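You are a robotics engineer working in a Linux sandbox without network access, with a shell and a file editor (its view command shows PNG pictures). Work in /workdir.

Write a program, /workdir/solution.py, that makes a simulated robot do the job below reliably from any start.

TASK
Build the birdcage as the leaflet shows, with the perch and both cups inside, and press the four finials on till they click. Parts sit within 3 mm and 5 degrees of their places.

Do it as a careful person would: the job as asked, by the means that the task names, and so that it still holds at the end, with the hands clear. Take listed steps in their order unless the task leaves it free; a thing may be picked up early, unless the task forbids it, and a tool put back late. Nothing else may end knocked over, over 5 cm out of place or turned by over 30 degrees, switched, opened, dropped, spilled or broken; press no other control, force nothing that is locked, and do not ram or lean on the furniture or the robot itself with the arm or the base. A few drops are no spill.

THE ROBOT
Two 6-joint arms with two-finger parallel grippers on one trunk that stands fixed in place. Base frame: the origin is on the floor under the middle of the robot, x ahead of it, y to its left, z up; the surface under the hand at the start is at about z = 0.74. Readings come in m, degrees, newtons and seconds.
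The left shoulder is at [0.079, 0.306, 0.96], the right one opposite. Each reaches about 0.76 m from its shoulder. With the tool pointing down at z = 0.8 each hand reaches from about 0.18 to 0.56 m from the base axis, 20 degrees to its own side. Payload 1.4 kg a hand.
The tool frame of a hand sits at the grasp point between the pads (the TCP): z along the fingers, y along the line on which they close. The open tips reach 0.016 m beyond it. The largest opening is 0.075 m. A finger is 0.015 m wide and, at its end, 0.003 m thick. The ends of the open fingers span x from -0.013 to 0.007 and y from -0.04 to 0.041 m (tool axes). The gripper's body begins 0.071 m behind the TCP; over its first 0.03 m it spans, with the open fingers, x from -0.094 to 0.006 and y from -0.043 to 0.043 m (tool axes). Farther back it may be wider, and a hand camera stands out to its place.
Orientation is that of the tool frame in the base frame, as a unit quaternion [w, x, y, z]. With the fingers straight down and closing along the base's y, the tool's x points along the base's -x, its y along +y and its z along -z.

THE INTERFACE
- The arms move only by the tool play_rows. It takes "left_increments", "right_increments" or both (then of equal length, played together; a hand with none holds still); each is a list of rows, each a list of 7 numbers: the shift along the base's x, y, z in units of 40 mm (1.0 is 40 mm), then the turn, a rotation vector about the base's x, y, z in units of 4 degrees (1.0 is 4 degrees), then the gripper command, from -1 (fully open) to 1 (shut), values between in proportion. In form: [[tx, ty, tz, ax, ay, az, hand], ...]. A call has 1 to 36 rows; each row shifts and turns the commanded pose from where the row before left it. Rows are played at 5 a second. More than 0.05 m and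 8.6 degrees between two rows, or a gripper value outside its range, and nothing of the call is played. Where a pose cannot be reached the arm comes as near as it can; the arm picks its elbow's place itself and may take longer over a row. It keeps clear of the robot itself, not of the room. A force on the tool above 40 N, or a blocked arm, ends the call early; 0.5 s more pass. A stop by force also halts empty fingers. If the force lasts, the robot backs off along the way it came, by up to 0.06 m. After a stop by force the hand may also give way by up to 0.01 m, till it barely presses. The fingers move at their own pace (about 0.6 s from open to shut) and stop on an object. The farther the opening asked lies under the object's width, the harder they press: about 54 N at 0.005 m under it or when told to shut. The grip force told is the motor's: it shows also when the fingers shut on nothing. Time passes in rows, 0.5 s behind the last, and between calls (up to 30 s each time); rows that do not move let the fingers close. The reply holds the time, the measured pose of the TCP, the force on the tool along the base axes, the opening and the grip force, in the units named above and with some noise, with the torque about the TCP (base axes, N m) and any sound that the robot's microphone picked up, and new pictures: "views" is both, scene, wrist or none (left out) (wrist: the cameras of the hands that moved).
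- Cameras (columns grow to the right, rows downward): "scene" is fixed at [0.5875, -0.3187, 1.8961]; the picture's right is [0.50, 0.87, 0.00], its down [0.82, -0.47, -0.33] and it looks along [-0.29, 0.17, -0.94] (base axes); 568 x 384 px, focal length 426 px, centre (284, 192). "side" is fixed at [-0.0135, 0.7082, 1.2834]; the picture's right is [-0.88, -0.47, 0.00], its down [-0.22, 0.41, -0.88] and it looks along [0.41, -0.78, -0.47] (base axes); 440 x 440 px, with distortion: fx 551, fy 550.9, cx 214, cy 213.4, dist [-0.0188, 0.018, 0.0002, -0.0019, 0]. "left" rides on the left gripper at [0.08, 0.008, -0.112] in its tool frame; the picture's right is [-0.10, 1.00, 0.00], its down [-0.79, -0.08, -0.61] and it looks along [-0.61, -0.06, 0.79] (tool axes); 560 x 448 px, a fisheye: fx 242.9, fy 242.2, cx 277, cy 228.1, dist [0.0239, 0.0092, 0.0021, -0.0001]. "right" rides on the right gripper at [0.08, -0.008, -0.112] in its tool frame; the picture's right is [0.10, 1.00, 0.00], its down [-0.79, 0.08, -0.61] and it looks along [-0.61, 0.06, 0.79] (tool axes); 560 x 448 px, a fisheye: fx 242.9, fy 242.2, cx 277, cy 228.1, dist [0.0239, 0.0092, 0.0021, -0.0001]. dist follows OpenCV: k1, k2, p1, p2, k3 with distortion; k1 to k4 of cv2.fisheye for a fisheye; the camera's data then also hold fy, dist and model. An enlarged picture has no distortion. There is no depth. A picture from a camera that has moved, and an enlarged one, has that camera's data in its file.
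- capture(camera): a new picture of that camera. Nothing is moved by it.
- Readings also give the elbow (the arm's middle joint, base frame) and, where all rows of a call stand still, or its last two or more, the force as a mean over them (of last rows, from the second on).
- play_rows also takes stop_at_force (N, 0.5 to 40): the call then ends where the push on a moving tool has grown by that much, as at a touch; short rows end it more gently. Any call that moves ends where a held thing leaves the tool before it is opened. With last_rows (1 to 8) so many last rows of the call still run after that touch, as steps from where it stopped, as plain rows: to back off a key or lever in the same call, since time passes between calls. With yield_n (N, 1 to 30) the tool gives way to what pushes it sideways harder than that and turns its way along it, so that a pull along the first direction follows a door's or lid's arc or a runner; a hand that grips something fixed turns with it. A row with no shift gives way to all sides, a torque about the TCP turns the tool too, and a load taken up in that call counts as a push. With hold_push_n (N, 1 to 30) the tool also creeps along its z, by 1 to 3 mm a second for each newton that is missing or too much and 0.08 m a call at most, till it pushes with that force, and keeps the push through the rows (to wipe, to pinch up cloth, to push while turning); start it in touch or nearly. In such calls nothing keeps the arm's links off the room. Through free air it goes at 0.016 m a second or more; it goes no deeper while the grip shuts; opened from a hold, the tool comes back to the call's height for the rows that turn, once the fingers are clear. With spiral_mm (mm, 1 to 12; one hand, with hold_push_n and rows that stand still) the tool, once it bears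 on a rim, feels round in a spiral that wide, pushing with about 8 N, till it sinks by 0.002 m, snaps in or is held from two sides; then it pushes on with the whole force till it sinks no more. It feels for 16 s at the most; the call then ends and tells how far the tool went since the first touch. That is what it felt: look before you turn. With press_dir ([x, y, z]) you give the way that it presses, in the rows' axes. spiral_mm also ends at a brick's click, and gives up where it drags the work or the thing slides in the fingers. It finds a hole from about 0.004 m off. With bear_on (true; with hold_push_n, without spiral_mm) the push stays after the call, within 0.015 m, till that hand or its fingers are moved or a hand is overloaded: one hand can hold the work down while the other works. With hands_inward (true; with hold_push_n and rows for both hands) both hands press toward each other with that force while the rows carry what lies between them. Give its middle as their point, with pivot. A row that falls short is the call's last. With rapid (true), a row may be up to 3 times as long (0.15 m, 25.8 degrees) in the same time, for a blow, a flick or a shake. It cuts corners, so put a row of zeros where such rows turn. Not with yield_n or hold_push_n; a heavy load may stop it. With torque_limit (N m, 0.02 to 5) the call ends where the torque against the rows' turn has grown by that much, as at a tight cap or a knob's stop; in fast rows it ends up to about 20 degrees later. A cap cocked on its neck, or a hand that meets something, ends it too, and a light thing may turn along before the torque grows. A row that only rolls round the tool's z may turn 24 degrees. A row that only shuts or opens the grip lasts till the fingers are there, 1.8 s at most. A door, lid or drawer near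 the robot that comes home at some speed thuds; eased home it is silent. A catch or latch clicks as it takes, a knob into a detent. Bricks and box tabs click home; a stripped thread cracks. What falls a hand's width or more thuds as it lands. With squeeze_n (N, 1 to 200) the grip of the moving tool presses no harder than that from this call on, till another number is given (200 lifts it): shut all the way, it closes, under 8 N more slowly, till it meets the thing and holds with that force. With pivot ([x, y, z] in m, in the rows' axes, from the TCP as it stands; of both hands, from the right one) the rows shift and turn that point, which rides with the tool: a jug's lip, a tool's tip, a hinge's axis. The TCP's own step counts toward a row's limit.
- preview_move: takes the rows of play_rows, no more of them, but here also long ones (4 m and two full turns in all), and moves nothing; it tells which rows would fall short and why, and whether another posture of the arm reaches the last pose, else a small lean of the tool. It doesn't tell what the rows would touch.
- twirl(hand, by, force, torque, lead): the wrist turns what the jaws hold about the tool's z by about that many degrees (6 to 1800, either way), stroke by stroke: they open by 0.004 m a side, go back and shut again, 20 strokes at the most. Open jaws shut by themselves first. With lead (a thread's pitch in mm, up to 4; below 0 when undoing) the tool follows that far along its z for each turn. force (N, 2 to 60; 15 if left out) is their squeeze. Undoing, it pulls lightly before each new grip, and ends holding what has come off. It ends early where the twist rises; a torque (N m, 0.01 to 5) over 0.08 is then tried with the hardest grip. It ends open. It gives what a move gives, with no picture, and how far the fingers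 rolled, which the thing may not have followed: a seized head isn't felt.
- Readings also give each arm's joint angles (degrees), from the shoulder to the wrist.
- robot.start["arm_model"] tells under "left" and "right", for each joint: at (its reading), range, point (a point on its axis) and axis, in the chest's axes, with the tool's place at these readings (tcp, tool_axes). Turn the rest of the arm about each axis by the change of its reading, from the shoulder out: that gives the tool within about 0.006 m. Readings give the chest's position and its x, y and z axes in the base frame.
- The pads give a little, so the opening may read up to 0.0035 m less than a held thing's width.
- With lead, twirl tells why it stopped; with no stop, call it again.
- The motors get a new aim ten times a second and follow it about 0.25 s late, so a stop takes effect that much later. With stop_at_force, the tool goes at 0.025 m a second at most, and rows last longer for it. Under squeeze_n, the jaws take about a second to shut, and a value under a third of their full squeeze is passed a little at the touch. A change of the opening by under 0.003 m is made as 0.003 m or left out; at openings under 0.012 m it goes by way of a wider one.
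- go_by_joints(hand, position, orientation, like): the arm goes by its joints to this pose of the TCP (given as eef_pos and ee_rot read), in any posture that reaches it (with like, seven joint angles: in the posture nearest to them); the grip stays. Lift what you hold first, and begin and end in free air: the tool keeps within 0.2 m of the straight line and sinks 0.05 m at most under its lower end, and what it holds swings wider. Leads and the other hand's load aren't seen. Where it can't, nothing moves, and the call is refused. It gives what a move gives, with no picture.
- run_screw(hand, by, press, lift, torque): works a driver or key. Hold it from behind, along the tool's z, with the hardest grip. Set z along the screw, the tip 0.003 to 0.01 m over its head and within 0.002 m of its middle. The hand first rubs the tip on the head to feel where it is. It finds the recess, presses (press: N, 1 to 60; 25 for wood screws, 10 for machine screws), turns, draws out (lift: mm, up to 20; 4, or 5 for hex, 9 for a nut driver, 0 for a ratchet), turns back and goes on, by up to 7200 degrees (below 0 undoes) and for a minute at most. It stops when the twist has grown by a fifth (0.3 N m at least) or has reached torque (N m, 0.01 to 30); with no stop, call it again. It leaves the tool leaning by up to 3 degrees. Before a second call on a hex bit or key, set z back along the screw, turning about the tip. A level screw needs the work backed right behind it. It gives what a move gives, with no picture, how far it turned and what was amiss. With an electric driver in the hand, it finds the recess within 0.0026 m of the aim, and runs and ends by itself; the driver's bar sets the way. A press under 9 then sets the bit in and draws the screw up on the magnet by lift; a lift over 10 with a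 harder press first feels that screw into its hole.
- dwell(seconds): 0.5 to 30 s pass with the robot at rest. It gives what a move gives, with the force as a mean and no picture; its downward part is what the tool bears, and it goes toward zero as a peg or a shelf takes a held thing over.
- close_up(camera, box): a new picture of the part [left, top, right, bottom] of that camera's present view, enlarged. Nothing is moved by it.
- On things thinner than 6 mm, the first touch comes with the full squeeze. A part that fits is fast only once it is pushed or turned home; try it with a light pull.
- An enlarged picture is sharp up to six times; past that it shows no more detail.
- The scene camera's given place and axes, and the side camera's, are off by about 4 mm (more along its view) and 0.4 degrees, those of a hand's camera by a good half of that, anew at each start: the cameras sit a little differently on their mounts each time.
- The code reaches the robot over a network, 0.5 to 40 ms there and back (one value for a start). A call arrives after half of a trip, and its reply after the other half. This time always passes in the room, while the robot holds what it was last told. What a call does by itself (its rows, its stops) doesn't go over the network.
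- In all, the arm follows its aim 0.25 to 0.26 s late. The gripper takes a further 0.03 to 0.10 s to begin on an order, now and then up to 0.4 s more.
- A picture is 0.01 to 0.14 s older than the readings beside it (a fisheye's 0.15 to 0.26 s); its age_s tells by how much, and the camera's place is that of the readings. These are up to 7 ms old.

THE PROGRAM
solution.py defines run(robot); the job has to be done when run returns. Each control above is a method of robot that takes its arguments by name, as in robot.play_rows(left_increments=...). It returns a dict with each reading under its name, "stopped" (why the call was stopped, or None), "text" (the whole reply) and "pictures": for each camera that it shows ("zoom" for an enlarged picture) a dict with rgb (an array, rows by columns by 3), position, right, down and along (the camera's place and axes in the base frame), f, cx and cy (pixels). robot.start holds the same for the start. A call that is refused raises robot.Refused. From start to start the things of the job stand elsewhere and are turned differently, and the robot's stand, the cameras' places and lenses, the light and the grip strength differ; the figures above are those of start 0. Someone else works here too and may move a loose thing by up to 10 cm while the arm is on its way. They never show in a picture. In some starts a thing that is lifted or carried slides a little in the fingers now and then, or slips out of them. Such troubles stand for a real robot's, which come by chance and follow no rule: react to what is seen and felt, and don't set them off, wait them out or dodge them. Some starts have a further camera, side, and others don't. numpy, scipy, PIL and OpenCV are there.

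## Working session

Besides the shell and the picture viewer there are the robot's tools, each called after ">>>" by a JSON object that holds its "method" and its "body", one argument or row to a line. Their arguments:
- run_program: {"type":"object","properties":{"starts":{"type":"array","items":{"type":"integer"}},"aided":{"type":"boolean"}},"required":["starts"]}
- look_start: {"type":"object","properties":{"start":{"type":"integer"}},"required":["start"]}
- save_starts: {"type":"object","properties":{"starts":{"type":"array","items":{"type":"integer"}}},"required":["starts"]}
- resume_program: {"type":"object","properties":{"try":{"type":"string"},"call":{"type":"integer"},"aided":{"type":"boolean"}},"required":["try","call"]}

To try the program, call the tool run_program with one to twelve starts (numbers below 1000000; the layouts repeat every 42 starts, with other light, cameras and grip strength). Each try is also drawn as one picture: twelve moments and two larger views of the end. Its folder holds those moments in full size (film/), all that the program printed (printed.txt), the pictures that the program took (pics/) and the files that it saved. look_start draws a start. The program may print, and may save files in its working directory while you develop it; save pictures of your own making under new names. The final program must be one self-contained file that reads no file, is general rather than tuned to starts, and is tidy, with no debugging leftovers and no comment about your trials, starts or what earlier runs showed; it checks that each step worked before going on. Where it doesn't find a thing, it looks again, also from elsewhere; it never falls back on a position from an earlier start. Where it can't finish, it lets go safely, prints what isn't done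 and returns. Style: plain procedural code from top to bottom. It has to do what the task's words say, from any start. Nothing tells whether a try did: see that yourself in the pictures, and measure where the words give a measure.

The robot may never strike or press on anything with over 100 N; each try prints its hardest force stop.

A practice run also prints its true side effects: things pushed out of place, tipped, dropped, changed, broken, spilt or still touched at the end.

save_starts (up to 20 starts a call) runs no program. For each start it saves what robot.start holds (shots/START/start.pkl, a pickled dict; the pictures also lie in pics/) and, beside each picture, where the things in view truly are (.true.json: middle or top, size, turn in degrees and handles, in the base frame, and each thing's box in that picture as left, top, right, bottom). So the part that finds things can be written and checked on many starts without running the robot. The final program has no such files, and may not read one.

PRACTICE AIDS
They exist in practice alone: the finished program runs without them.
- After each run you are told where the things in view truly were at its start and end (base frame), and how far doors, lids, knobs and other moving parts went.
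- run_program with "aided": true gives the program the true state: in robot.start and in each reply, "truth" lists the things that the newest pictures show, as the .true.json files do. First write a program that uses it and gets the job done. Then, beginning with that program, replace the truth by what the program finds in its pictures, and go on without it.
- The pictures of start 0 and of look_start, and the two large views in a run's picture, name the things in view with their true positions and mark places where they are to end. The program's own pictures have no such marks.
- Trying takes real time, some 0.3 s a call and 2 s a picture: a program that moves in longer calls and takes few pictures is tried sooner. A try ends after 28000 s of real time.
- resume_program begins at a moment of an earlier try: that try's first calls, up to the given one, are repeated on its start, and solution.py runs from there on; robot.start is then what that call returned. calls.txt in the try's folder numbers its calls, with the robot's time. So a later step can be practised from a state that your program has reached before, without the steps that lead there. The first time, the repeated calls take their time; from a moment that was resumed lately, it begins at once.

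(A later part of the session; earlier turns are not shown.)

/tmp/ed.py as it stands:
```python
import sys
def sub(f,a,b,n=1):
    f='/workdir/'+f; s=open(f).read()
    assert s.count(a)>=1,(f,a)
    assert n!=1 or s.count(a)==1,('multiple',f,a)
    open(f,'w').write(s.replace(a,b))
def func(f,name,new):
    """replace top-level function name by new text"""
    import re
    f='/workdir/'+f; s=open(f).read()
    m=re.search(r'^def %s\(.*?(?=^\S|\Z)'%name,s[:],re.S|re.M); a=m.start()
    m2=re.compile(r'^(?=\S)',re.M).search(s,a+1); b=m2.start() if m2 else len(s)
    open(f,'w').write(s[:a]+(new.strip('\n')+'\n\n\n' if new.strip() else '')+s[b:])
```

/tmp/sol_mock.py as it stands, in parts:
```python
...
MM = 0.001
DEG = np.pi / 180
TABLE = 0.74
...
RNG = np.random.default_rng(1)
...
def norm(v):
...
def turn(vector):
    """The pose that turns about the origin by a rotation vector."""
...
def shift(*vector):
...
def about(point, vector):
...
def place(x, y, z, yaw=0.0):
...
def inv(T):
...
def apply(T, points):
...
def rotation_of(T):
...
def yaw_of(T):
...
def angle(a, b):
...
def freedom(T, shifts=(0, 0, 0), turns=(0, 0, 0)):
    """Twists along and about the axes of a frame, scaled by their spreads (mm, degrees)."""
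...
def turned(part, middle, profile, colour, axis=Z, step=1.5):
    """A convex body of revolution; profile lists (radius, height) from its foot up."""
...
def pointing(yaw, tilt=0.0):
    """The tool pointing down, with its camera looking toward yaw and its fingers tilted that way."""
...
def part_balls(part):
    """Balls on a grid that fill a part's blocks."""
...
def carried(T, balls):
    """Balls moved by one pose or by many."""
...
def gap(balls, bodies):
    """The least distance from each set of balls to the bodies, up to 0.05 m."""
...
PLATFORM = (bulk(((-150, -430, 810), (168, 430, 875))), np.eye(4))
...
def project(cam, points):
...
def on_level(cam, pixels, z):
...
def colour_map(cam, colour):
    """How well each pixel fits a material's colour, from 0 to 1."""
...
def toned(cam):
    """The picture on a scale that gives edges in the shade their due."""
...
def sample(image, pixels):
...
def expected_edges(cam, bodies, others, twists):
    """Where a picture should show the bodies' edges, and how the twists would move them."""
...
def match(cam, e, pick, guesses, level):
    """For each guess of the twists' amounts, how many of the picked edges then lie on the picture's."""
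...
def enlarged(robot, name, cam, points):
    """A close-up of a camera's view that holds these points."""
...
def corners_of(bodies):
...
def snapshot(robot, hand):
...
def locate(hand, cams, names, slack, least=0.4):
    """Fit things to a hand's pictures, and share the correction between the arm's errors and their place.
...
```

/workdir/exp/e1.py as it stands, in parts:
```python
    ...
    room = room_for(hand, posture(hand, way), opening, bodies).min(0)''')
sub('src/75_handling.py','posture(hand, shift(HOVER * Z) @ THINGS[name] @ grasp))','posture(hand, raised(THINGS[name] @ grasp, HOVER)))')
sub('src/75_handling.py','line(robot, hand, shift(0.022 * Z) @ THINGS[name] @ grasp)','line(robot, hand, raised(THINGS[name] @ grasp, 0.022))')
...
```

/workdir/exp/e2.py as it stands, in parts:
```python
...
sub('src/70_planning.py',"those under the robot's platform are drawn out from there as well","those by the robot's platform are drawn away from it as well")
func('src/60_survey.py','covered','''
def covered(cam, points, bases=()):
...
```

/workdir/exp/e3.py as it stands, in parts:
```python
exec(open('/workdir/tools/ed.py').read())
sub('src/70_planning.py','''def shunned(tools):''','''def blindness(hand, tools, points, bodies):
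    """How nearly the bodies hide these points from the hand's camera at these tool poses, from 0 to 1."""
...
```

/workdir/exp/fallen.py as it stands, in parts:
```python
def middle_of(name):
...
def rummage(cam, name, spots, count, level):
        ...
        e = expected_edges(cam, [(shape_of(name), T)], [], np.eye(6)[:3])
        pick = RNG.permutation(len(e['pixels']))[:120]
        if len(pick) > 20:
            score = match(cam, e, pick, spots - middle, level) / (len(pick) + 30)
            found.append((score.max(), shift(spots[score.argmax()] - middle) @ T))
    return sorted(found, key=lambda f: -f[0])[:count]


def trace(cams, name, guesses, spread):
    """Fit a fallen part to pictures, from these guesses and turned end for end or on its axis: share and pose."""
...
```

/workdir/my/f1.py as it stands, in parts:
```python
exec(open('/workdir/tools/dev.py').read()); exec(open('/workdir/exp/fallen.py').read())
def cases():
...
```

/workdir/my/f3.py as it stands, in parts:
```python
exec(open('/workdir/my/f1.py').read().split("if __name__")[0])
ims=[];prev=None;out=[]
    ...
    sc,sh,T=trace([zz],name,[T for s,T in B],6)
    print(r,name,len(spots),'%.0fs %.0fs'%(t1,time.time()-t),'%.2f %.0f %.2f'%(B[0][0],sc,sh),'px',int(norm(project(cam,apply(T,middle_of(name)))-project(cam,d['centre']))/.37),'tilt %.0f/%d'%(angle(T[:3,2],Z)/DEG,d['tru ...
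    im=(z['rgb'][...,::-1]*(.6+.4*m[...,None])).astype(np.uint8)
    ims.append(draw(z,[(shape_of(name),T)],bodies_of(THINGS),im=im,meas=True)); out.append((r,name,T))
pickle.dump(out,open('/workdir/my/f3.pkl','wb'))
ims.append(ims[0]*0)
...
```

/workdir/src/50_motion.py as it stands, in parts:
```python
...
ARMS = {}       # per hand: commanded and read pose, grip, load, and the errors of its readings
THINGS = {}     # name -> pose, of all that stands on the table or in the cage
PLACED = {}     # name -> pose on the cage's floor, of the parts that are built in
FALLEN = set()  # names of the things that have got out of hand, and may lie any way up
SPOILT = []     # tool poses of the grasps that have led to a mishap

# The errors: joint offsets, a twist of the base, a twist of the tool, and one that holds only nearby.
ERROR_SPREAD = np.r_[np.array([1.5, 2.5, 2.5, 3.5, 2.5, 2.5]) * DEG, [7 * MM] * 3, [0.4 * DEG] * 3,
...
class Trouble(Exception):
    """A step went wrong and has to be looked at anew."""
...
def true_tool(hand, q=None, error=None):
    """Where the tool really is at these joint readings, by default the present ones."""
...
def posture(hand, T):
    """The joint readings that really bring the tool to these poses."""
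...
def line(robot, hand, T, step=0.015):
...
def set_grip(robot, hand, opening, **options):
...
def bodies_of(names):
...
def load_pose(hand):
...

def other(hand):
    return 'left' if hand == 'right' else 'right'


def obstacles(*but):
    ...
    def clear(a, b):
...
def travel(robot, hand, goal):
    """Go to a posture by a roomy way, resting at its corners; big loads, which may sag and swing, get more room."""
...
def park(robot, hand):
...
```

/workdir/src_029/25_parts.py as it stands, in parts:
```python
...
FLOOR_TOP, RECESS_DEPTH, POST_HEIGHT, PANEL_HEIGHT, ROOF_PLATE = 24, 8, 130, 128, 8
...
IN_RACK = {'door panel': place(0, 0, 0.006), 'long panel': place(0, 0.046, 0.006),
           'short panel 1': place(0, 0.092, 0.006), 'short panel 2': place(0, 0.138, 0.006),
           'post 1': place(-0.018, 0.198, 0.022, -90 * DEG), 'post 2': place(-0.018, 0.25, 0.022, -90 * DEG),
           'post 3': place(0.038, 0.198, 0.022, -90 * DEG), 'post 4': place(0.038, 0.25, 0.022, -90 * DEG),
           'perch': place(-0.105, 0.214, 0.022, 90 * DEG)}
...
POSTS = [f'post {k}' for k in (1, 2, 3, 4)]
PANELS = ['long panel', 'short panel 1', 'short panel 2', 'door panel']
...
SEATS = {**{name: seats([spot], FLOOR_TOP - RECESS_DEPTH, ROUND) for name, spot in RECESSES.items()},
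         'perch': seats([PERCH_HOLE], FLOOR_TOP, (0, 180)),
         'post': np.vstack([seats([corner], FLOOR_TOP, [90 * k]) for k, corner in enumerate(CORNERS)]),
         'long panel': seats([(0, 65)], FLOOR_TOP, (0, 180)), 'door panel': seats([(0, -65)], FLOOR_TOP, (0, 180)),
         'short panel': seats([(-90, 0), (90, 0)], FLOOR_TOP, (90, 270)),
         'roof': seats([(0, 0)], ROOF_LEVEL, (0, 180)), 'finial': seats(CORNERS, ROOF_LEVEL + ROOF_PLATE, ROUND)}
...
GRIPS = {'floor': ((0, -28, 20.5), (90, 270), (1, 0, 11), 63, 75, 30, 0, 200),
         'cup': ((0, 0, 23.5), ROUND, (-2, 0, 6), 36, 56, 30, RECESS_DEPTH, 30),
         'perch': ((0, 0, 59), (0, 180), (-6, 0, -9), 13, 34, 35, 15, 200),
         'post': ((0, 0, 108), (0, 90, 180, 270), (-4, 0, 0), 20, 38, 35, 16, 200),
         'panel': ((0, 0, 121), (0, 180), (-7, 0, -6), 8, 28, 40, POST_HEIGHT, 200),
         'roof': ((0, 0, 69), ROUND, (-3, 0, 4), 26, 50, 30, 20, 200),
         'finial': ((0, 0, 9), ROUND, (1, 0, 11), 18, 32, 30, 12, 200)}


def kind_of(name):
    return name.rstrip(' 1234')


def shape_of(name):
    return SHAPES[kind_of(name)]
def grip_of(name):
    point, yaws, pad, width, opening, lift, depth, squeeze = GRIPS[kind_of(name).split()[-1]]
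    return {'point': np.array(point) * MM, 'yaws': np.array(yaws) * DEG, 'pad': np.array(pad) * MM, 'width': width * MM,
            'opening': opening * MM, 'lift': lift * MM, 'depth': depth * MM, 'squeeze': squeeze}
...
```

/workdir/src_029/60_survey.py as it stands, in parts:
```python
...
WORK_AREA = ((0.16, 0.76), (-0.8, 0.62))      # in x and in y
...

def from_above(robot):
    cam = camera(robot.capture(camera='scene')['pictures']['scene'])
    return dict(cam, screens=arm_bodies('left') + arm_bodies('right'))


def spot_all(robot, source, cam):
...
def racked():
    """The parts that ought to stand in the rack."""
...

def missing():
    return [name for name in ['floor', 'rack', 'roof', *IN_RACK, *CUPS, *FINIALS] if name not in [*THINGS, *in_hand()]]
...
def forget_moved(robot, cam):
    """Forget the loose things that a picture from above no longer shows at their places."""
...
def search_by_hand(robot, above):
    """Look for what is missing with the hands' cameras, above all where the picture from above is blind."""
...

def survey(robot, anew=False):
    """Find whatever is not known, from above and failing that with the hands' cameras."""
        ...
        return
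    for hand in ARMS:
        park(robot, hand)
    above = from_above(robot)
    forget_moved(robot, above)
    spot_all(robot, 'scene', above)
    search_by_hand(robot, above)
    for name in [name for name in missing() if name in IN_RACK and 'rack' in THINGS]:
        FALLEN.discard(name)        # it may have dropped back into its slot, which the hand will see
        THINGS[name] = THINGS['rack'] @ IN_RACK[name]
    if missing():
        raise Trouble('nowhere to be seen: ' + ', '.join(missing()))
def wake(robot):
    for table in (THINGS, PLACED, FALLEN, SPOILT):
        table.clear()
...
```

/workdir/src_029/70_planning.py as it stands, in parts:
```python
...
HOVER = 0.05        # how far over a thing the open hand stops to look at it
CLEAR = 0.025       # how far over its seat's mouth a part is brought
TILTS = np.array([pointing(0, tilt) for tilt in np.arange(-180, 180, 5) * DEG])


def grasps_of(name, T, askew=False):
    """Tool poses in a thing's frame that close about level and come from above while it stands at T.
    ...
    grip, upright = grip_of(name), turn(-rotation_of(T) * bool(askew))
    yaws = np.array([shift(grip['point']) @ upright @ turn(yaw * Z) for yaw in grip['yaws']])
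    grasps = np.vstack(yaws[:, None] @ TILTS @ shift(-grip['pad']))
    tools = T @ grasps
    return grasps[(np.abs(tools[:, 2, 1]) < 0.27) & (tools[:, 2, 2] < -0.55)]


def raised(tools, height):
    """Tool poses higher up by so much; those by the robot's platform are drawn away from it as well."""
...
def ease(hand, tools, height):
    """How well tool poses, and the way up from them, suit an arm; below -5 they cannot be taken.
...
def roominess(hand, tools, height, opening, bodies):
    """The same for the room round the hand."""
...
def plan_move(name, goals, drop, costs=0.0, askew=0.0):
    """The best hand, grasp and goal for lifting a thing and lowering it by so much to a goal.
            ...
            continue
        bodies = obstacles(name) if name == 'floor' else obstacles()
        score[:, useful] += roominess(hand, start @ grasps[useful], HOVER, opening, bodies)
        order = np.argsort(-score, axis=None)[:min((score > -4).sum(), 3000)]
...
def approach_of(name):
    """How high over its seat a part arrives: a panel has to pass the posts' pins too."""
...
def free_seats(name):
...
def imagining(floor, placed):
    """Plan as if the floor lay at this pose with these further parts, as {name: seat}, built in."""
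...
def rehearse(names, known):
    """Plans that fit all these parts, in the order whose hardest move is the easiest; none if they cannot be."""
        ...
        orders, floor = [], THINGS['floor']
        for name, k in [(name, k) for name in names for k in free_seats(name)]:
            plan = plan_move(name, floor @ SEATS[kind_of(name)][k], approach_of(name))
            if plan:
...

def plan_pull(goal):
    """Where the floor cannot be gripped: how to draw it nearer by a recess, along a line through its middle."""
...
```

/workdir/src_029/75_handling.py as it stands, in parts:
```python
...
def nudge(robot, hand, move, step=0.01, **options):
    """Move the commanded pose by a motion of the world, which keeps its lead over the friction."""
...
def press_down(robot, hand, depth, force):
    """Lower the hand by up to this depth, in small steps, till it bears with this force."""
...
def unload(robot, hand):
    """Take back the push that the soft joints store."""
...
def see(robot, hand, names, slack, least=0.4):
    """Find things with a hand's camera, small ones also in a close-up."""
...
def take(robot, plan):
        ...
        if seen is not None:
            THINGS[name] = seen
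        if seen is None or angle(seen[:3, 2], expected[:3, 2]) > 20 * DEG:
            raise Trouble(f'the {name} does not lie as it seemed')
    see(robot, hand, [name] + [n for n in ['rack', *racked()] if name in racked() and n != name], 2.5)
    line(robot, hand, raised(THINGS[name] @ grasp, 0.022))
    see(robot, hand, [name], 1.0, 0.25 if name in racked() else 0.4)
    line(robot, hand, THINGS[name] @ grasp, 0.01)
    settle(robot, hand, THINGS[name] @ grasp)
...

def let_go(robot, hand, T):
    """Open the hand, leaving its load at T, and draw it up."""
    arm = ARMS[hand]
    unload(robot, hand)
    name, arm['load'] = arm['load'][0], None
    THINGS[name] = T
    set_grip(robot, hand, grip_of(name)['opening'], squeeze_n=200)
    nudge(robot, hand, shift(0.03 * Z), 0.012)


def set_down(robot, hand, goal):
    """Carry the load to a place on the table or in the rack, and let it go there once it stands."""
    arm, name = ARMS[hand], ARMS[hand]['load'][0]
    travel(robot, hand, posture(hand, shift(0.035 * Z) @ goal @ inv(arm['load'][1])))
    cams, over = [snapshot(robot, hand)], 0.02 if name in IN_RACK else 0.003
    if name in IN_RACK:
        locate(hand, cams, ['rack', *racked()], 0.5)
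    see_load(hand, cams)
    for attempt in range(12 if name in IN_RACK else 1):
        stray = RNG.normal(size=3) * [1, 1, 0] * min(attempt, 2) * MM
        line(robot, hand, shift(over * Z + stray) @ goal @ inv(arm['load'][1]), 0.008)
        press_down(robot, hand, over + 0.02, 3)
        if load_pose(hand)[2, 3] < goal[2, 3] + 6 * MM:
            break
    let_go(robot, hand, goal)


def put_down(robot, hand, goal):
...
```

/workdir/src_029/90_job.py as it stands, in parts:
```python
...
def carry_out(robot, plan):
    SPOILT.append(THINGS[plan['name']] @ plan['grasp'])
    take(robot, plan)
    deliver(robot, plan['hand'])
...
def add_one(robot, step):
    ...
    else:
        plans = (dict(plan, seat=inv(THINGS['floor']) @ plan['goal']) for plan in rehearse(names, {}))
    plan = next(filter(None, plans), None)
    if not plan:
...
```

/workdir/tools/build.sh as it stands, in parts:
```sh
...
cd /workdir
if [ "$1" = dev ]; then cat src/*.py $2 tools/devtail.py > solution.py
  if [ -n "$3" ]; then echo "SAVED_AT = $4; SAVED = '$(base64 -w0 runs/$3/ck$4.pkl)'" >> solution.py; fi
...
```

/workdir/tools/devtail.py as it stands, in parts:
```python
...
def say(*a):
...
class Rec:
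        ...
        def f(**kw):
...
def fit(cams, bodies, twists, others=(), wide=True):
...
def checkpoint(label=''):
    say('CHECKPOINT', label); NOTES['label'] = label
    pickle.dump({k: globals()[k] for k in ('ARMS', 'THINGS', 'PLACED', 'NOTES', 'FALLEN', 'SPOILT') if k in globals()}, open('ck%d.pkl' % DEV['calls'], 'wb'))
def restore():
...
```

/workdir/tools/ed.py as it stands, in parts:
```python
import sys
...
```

View /workdir/my/t.png

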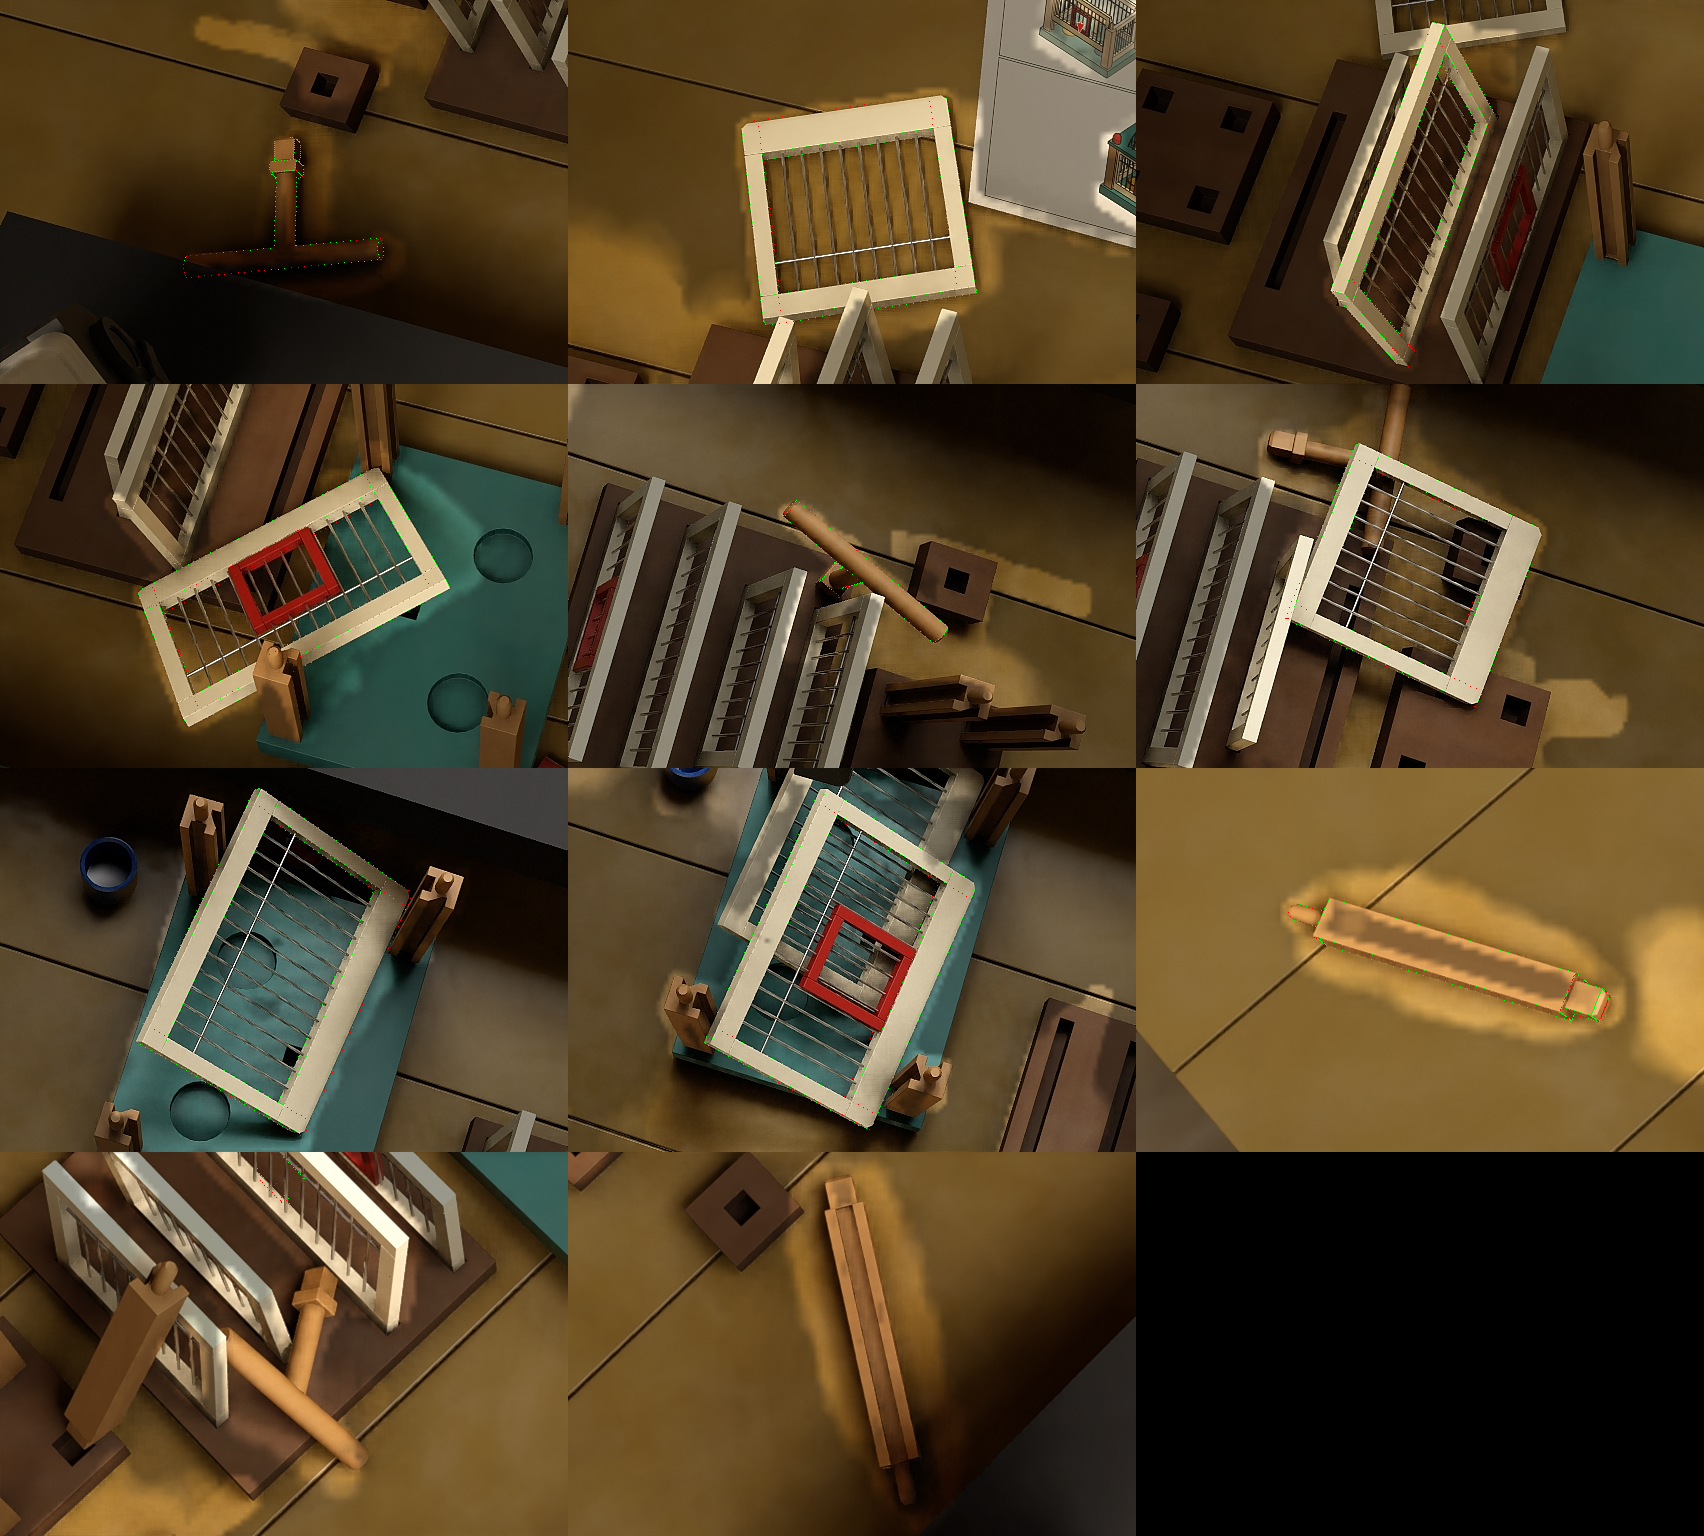

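```bash
cd /workdir; python3 - <<'E'
exec(open('/workdir/tools/ed.py').read())
sub('exp/fallen.py',"""        pick = RNG.permutation(len(e['pixels']))[:120]
        if len(pick) > 20:
            score = match(cam, e, pick, spots - middle, level) / (len(pick) + 30)
""","""        pick = np.unique(np.c_[e['pixels'] // 10, e['across'].round()], axis=0, return_index=True)[1]
        if len(pick) > 12:
            score = match(cam, e, pick, spots - middle, level) - 0.35 * len(pick)
""")
s=open('my/f3.py').read()
s=s.replace("flush=True)","'err',((apply(T,middle_of(name))-d['centre'])*1000).round(),[('%.0f %.2f'%h[:2],((apply(h[2],middle_of(name))-apply(T,middle_of(name)))*1000).round(),int(norm(rotation_of(h[2]@inv(T)))/DEG)) for h in (trace([v],name,[T]*3,4) for v in d['views'])],flush=True)")
open('my/f3.py','w').write(s)
E
python3 my/f3.py
```

```text
start1 perch 1243 4s 5s 39.96 74 0.74 px 9 tilt 90/92 err [-8. -2. -4.] []
start1 short panel 2 2261 10s 11s 139.73 148 0.76 px 7 tilt 90/90 err [-9. -5.  2.] [('144 0.75', array([11., -1.,  9.]), 1)]
start1 long panel 1136 6s 8s 134.53 211 0.85 px 8 tilt 8/8 err [-8. -4.  1.] [('126 0.70', array([-2., -0.,  1.]), 1), ('115 0.69', array([ -1.,  -0., -10.]), 2)]
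start1 door panel 2026 10s 11s 112.47 182 0.77 px 9 tilt 57/58 err [-9. -5.  2.] [('168 0.74', array([-6.,  2., -7.]), 3), ('192 0.78', array([-2., -0., -2.]), 1)]
start13 perch 1270 4s 5s 42.12 65 0.82 px 4 tilt 1/1 err [ -3.   1. -19.] [('39 0.78', array([3., 0., 4.]), 4), ('39 0.69', array([ 2.,  5., 16.]), 4)]
start13 short panel 2 2156 8s 10s 137.64 155 0.84 px 5 tilt 84/84 err [ 0. -4. -4.] [('132 0.75', array([-2.,  1.,  3.]), 2), ('203 0.92', array([-2., -5.,  6.]), 3)]
start13 long panel 1893 11s 13s 116.79 231 0.84 px 5 tilt 57/57 err [ 2. -4. -2.] [('163 0.75', array([-3.,  3.,  1.]), 0), ('217 0.86', array([-1., -2., -2.]), 2)]
start13 door panel 2598 16s 18s 114.72 212 0.79 px 6 tilt 57/57 err [ 1. -5. -3.] [('133 0.73', array([-5.,  6.,  4.]), 4), ('211 0.80', array([-1., -1., -2.]), 0)]
start8 post 4 1325 5s 8s 57.36 140 0.69 px 7 tilt 91/90 err [ 0. -6. -8.] [('152 0.76', array([ 2., -0.,  9.]), 1)]
start8 perch 2018 5s 6s 45.90 24 0.58 px 62 tilt 20/72 err [ 28. -56.   2.] [('28 0.65', array([ 1.,  6., -4.]), 15), ('14 0.44', array([ 5., 19., -2.]), 171)]
start8 post 2 1192 5s 7s 75.02 165 0.90 px 6 tilt 89/90 err [-2. -6. -5.] [('188 0.88', array([-1., -2.,  4.]), 92), ('170 0.72', array([ 8., 10., -1.]), 87)]
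```

```bash
cd /workdir
cat > src/62_fallen.py <<'E'
# ---------------------------------------------------------------- finding posts, panels and a perch that have fallen

def middle_of(name):
    corners = corners_of([(shape_of(name), np.eye(4))])
    return (corners.min(0) + corners.max(0)) / 2


def grounded(name, yaw, lean, roll=0.0):
    """A part's pose with its middle over the origin and its lowest point at level zero."""
    T = turn(yaw * Z) @ turn(lean * X) @ turn(roll * Z) @ shift(-middle_of(name))
    return shift(-corners_of([(shape_of(name), T)])[:, 2].min() * Z) @ T


def rolls_of(name):
    """The turns about a part's upright axis that only its grooves would show."""
    return [turn(k * 90 * DEG * Z) for k in range(4 if name in POSTS else 1)]


def rummage(cam, name, spots):
    """The likeliest few of many random poses, lying, leaning or standing, for a part over one of these spots."""
    found, middle = [], spots.mean(0)
    for _ in range(1200):
        lean, roll = RNG.normal(size=2) * RNG.choice((0, 0.25, 0.6)) * [1, 0.4]
        lean = RNG.choice((90 * DEG + lean, lean / 2), p=(0.85, 0.15))
        rolls = rolls_of(name)
        T = shift(middle) @ grounded(name, RNG.uniform(0, 2 * np.pi), lean, roll) @ rolls[RNG.integers(len(rolls))]
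        e = expected_edges(cam, [(shape_of(name), T)], [], np.eye(6)[:3])
        pick = np.unique(np.c_[e['pixels'] // 10, e['across'].round()], axis=0, return_index=True)[1]
        score = match(cam, e, pick, spots - middle, 2) - 0.35 * len(pick)
        found.append((score.max(), shift(spots[score.argmax()] - middle) @ T))
    return [T for _, T in sorted(found, key=lambda f: -f[0])[:10]]


def trace(cam, name, guesses, spread):
    """Fit a part, free to move any way (by mm and degrees), from each guess; the best supported fits come first."""
    screens, fits = [PLATFORM] + bodies_of(thing for thing in THINGS if thing != name), []
    for T in guesses:
        twists = freedom(T @ shift(middle_of(name)), [spread] * 3, [spread] * 3)
        found = fit([cam], [(shape_of(name), T)], twists, screens)
        fits.append(dict(found, support=found['count'] * (found['share'] - 0.3), pose=found['move'] @ T))
    return sorted(fits, key=lambda found: -found['support'])


def find_fallen(robot, above, name):
    """Look for a part wherever the picture from above has changed since it left the rack; gives its pose, or None."""
    change = np.clip(norm(toned(above) - toned(BEFORE[name])) / 0.8 - 1, 0, 1)
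    change = cv2.dilate(cv2.medianBlur(change, 3), np.ones((3, 3)))
    pixels = np.moveaxis(np.indices(change.shape)[::-1], 0, -1)
    places, (low, high) = on_level(above, pixels, TABLE), np.transpose(WORK_AREA)
    left, fits = change * ((places[..., :2] > low) & (places[..., :2] < high)).all(-1), []
    flips = [about(middle_of(name), end * Y) @ roll for end in (0, np.pi) for roll in rolls_of(name)]
    while left.sum() > 100 and len(fits) < 4:
        middle = places.reshape(-1, 3)[cv2.GaussianBlur(left, (0, 0), 14).argmax()]
        left = left * (norm(places - middle) > 0.09)
        zoom = enlarged(robot, 'scene', above, middle + 0.13 * np.array([X, -X, Y, -Y]))
        new = sample(change, project(above, on_level(zoom, pixels, TABLE)))
        zoom['maps'] = {colour: colour_map(zoom, colour) * new for colour in ('wood', 'tenon', 'cream')}
        spots = on_level(zoom, pixels[::8, ::8][cv2.dilate(new, np.ones((61, 61)))[::8, ::8] > 0], TABLE)
        best = trace(zoom, name, rummage(zoom, name, spots), 6)[:3]
        best = trace(zoom, name, [found['pose'] @ flip for found in best for flip in flips], 4)[:3]
        fits.append(trace(zoom, name, [found['pose'] for found in best] * 2, 4)[0])
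    best = max(fits, key=lambda found: found['support'], default=None)
    return best['pose'] if best and best['support'] > 30 and best['share'] > 0.55 else None


def see_fallen(robot, hand, name, spread):
    """Look with a hand's camera at how a fallen part really rests; gives by how much it was thought turned."""
    expected, cam = THINGS.pop(name), snapshot(robot, hand)
    rolls = rolls_of(name) if expected[2, 2] > 0.75 and spread > 2 else [np.eye(4)]
    best = trace(cam, name, [expected @ roll for roll in rolls] * 3, spread)[0]
    best = trace(cam, name, [best['pose']] * 2, spread / 2)[0]
    if best['share'] < 0.5:
        raise Trouble(f'the {name} is not where it was')
    T, middle = best['pose'], middle_of(name)
    THINGS[name] = T if angle(T[:3, 2], Z) > 4 * DEG else place(*apply(T, middle), yaw_of(T)) @ shift(-middle)
    return norm(rotation_of(T @ inv(expected)))


E
python3 - <<'E'
exec(open('/workdir/tools/ed.py').read())
# move survey and wake behind the finder
s=open('src/60_survey.py').read(); k=s.index('def survey(robot')
open('src/60_survey.py','w').write(s[:k]); open('src/64_survey.py','w').write('# ---------------------------------------------------------------- taking stock\n\n'+s[k:])
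sub('src/64_survey.py',"""    for hand in ARMS:
        park(robot, hand)
    above = from_above(robot)
    forget_moved(robot, above)
    spot_all(robot, 'scene', above)
    search_by_hand(robot, above)
    for name in [name for name in missing() if name in IN_RACK and 'rack' in THINGS]:
        FALLEN.discard(name)        # it may have dropped back into its slot, which the hand will see
        THINGS[name] = THINGS['rack'] @ IN_RACK[name]
""","""    above = from_above(robot)
    forget_moved(robot, above)
    spot_all(robot, 'scene', above)
    for name in [name for name in missing() if name in BEFORE and name in FALLEN and 'rack' in THINGS]:
        T = find_fallen(robot, above, name)     # where nothing has changed, it may have dropped back into its slot
        THINGS[name] = THINGS['rack'] @ IN_RACK[name] if T is None else T
    search_by_hand(robot, above)
""")
sub('src/64_survey.py',"(THINGS, PLACED, FALLEN, SPOILT)","(THINGS, PLACED, FALLEN, SPOILT, BEFORE)")
sub('src/60_survey.py',"""def from_above(robot):
""","""def from_above(robot):
    for hand in ARMS:
        park(robot, hand)
""")
sub('src/50_motion.py',"""led to a mishap
""","""led to a mishap
BEFORE = {}     # name -> the picture from above, just before that part was taken from the rack
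""")
sub('src/50_motion.py',"""def other(hand):""","""def toppled(name):
    \"\"\"Whether a part of the rack lies on its side, or lay so when it was picked up.\"\"\"
    poses = [arm['plan']['start'] for arm in ARMS.values() if arm['load'] and arm['load'][0] == name]
    return name in IN_RACK and (poses + [THINGS.get(name, np.eye(4))])[0][2, 2] < 0.75


def other(hand):""")
sub('src/25_parts.py',"""18, 32, 30, 12, 200)}
""","""18, 32, 30, 12, 200)}

# The same for parts of the rack that have toppled: they are pinched with the fingertips, a panel by a stile.
PINCHES = {'perch': ((0, 0, 32), (90, 270), (2, 0, 10), 12, 30, 35, 15, 200),
           'post': ((0, 0, 80), (0, 90, 180, 270), (1, 0, 8), 20, 40, 35, 16, 200),
           **{kind: ((stile, 0, 60), (90, 270), (3, 0, 12), 10, 18, 35, POST_HEIGHT, 200)
              for kind, stile in (('long panel', 79.7), ('door panel', 79.7), ('short panel', 54.7))}}
""")
sub('src/25_parts.py',"""    point, yaws, pad, width, opening, lift, depth, squeeze = GRIPS[kind_of(name).split()[-1]]
""","""    entry = PINCHES[kind_of(name)] if toppled(name) else GRIPS[kind_of(name).split()[-1]]
    point, yaws, pad, width, opening, lift, depth, squeeze = entry
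""")
sub('src/70_planning.py',"""np.arange(-180, 180, 5) * DEG])
""","""np.arange(-180, 180, 5) * DEG])
PINCH_TILTS = np.array([pointing(0, tilt) for tilt in np.r_[-110:-75:10, 35:60:5, 60:115:10] * DEG])
""")
sub('src/70_planning.py',"""    yaws = np.array([shift(grip['point']) @ upright @ turn(yaw * Z) for yaw in grip['yaws']])
    grasps = np.vstack(yaws[:, None] @ TILTS @ shift(-grip['pad']))
    tools = T @ grasps
    return grasps[(np.abs(tools[:, 2, 1]) < 0.27) & (tools[:, 2, 2] < -0.55)]
""","""    points = {tuple(grip['point'] * [side, 1, 1]) for side in (1, -1)}
    yaws = np.array([shift(point) @ upright @ turn(yaw * Z) for point in points for yaw in grip['yaws']])
    grasps = np.vstack(yaws[:, None] @ (PINCH_TILTS if toppled(name) else TILTS) @ shift(-grip['pad']))
    tools, slope = T @ grasps, 0.72 if name in FALLEN and name in IN_RACK else 0.27
    return grasps[(np.abs(tools[:, 2, 1]) < slope) & (tools[:, 2, 2] < -0.55)]
""")
sub('src/70_planning.py',"""        bodies = obstacles(name) if name == 'floor' else obstacles()
""","""        bodies = obstacles(name) if name == 'floor' or name in PANELS and toppled(name) else obstacles()
""")
sub('src/70_planning.py',"""        for name, k in [(name, k) for name in names for k in free_seats(name)]:
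""","""        firsts = [name for name in names if name in FALLEN] or names
        for name, k in [(name, k) for name in firsts for k in free_seats(name)]:
""")
sub('src/70_planning.py',"""def plan_pull(goal):""",'''def onward(name, poses, grasps, goals, merits, drop):
    """How well a part could be brought from each of these poses to the best of the goals, by one of the grasps."""
    result = []
    for hand in ARMS:
        arriving = np.minimum(ease(hand, goals[:, None] @ grasps, drop), np.reshape(merits, (-1, 1))).max(0)
        tools = poses[:, None] @ grasps
        score = np.minimum(ease(hand, tools, HOVER), arriving)
        if (score > -1).any():
            score[score > -1] += roominess(hand, tools[score > -1], 0.01, 0.03, obstacles(name)) - 1
        result.append(score.max(-1))
    return np.max(result, 0)


def plan_upright(name):
    """Stand a fallen part on an open spot from which it can be fitted; if it lies awkwardly, first lay it handier."""
    floor, others = THINGS['floor'], bodies_of(thing for thing in THINGS if thing != name)
    spots = np.array([place(x, y, TABLE, yaw * DEG) for x in np.arange(0.26, 0.55, 0.04)
                      for y in np.arange(-0.5, 0.51, 0.04) for yaw in range(0, 360, 30)])

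    def on_open_spots(lean, roll):
        poses = spots @ grounded(name, 0, lean, roll)
        balls = carried(poses, part_balls(shape_of(name)))
        room = np.minimum(gap(balls, others), balls[..., 0].min(1) - 0.19)
        return poses[room > 0.02], 25 * np.maximum(0.05 - room[room > 0.02], 0)

    stands, cost = on_open_spots(0, 0)
    goals = floor @ np.vstack(SEATS[kind_of(name)][free_seats(name)])
    with imagining(floor, {name: np.eye(4)}):
        grasps = grasps_of(name, np.eye(4))[::3]
        merits = onward(name, stands, grasps[np.abs(grasps[:, 2, 2]) > 0.7], goals, 0.8, approach_of(name)) - cost
    stands, merits = stands[merits > -1], merits[merits > -1]
    plan = plan_move(name, stands, 0.03, 1.5 * (0.8 - merits)) if len(stands) else None
    if plan and plan['score'] > 0.5 or not toppled(name) or not len(stands):
        return plan
    roll = 90 * DEG * round(np.arctan2(THINGS[name][2, 0], THINGS[name][2, 1]) / (90 * DEG))
    laid, cost = on_open_spots(90 * DEG, roll)
    grasps = grasps_of(name, grounded(name, 0, 90 * DEG, roll))
    merits = onward(name, laid, grasps[grasps[:, 2, 2] < -0.55], stands, merits, 0.03) - cost
    return plan_move(name, laid[merits > -1], 0.03, -2 * merits[merits > -1]) or plan if merits.max() > -1 else plan


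def plan_pull(goal):''')
sub('src/75_handling.py',"""    see(robot, hand, [name] + [n for n in ['rack', *racked()] if name in racked() and n != name], 2.5)
    line(robot, hand, raised(THINGS[name] @ grasp, 0.022))
    see(robot, hand, [name], 1.0, 0.25 if name in racked() else 0.4)
""","""    if name not in tumbled():
        see(robot, hand, [name] + [n for n in ['rack', *racked()] if name in racked() and n != name], 2.5)
    elif see_fallen(robot, hand, name, 5) > 15 * DEG:
        raise Trouble(f'the {name} does not lie as it seemed')
    line(robot, hand, raised(THINGS[name] @ grasp, 0.022))
    if name not in tumbled():
        see(robot, hand, [name], 1.0, 0.25 if name in racked() else 0.4)
    else:
        see_fallen(robot, hand, name, 1.5)
""")
sub('src/60_survey.py',"""def missing():""","""def tumbled():
    \"\"\"The parts of the rack that have got out of hand and are still to be fitted.\"\"\"
    return [name for name in IN_RACK if name in FALLEN and name not in PLACED]


def missing():""")
sub('src/64_survey.py',"if name in BEFORE and name in FALLEN and 'rack' in THINGS]","if name in tumbled() and 'rack' in THINGS]")
sub('src/70_planning.py',"0.72 if name in FALLEN and name in IN_RACK else","0.72 if name in tumbled() else")
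func('src/75_handling.py','let_go','''def let_go(robot, hand, T):
    """Open the hand, leaving its load at T, and draw it up or, from a pinch, straight back."""
    arm, name = ARMS[hand], ARMS[hand]['load'][0]
    unload(robot, hand)
    opening, back = grip_of(name)['opening'], -1.3 * true_tool(hand)[:3, 2] if toppled(name) else Z
    arm['load'], THINGS[name] = None, T
    set_grip(robot, hand, opening, squeeze_n=200)
    nudge(robot, hand, shift(0.03 * back), 0.012)
''')
func('src/75_handling.py','set_down','''def set_down(robot, hand, goal):
    """Carry the load to a place on the table or in the rack, and let it go there once it stands."""
    arm, name = ARMS[hand], ARMS[hand]['load'][0]
    travel(robot, hand, posture(hand, shift(0.035 * Z) @ goal @ inv(arm['load'][1])))
    cams, slotted = [snapshot(robot, hand)], name in IN_RACK and name not in FALLEN
    over, force = (0.02, 3) if slotted else (0.008, 6) if name in IN_RACK else (0.003, 3)
    if slotted:
        locate(hand, cams, ['rack', *racked()], 0.5)
    see_load(hand, cams)
    for attempt in range(12 if slotted else 1):
        stray = RNG.normal(size=3) * [1, 1, 0] * min(attempt, 2) * MM
        line(robot, hand, shift(over * Z + stray) @ goal @ inv(arm['load'][1]), 0.008)
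        press_down(robot, hand, over + 0.02, force)
        if load_pose(hand)[2, 3] < goal[2, 3] + 6 * MM:
            break
    let_go(robot, hand, goal)
''')
sub('src/75_handling.py',"""            THINGS[name] = seen
    else:
        see(robot, hand, [name], 3)
""","""            THINGS[name] = seen
    elif name in tumbled():
        see_fallen(robot, hand, name, 3)
    else:
        see(robot, hand, [name], 3)
""")
sub('src/90_job.py',"""    SPOILT.append(THINGS[plan['name']] @ plan['grasp'])
""","""    if plan['name'] in racked():
        BEFORE[plan['name']] = from_above(robot)
    SPOILT.append(THINGS[plan['name']] @ plan['grasp'])
""")
sub('src/90_job.py',"""        plans = (dict(plan, seat=inv(THINGS['floor']) @ plan['goal']) for plan in rehearse(names, {}))
""","""        askew = any(angle(THINGS[name][:3, 2], Z) > 12 * DEG for name in tumbled())
        plans = [dict(plan, seat=inv(THINGS['floor']) @ plan['goal']) for plan in ([] if askew else rehearse(names, {}))]
        plans = plans or map(plan_upright, tumbled())
""")
sub('tools/devtail.py',"'FALLEN', 'SPOILT')","'FALLEN', 'SPOILT', 'BEFORE')")
open('tools/devtail.py','a').write("""
_log('find_fallen', None, lambda T, r, a, n: say('FOUND', n, T is not None and ((apply(T, middle_of(n)) / MM).round(), 'z', T[:3, 2].round(2), 'x', T[:3, 0].round(2))))
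_log('see_fallen', None, lambda a, r, h, n, s: say('SEEN', n, 'turned %.1f' % (a / DEG), (apply(THINGS[n], middle_of(n)) / MM).round(1), 'z', THINGS[n][:3, 2].round(3), 'x', THINGS[n][:3, 0].round(2)))
""")
E
cat > my/f4.py <<'E'
src=open('/workdir/my/f1.py').read().split("if __name__")[0].replace("; exec(open('/workdir/exp/fallen.py').read())","")
exec(src)
P={(r,n):T for r,n,T in pickle.load(open('/workdir/my/f3.pkl','rb'))}
for r,d in cases():
    name=d['name']
    if (r,name) not in P or (r,name)==('start8','perch'): continue
    T=P[r,name]; T=shift((d['centre']-apply(T,middle_of(name)))[2]*Z)@T
    THINGS[name]=T; FALLEN.clear(); FALLEN.add(name)
    for a in ARMS.values(): a['load']=None
    for hop in range(3):
        t=time.time(); p=plan_upright(name)
        if not p: print(r,name,'NONE %.0fs'%(time.time()-t)); break
        h=p['hand']; print(r,name,h,'%.2f'%p['score'],(posture(h,THINGS[name]@p['grasp'])/DEG).round(),(posture(h,p['goal']@p['grasp'])/DEG).round(),p['goal'][:3,3].round(2),'up' if p['goal'][2,2]>.9 else 'laid','%.0fs'%(time.time()-t),flush=True)
        THINGS[name]=p['goal']
        if p['goal'][2,2]>.9: print('    then',[round(x['score'],2) for x in rehearse([name],{})]); break
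E
python3 my/f4.py
```

```text
start1 perch NONE 5s
start1 short panel 2 NONE 2s
start1 long panel NONE 1s
start1 door panel left 3.47 [-56.  35. 100.  38.  12.  80.] [-39.  52.  73.   8.   4.  -7.] [ 0.5  -0.14  0.74] up 1s
    then [np.float64(3.72)]
start13 perch NONE 5s
start13 short panel 2 NONE 2s
start13 long panel NONE 2s
start13 door panel NONE 1s
start8 post 4 NONE 7s
start8 post 2 NONE 6s
```

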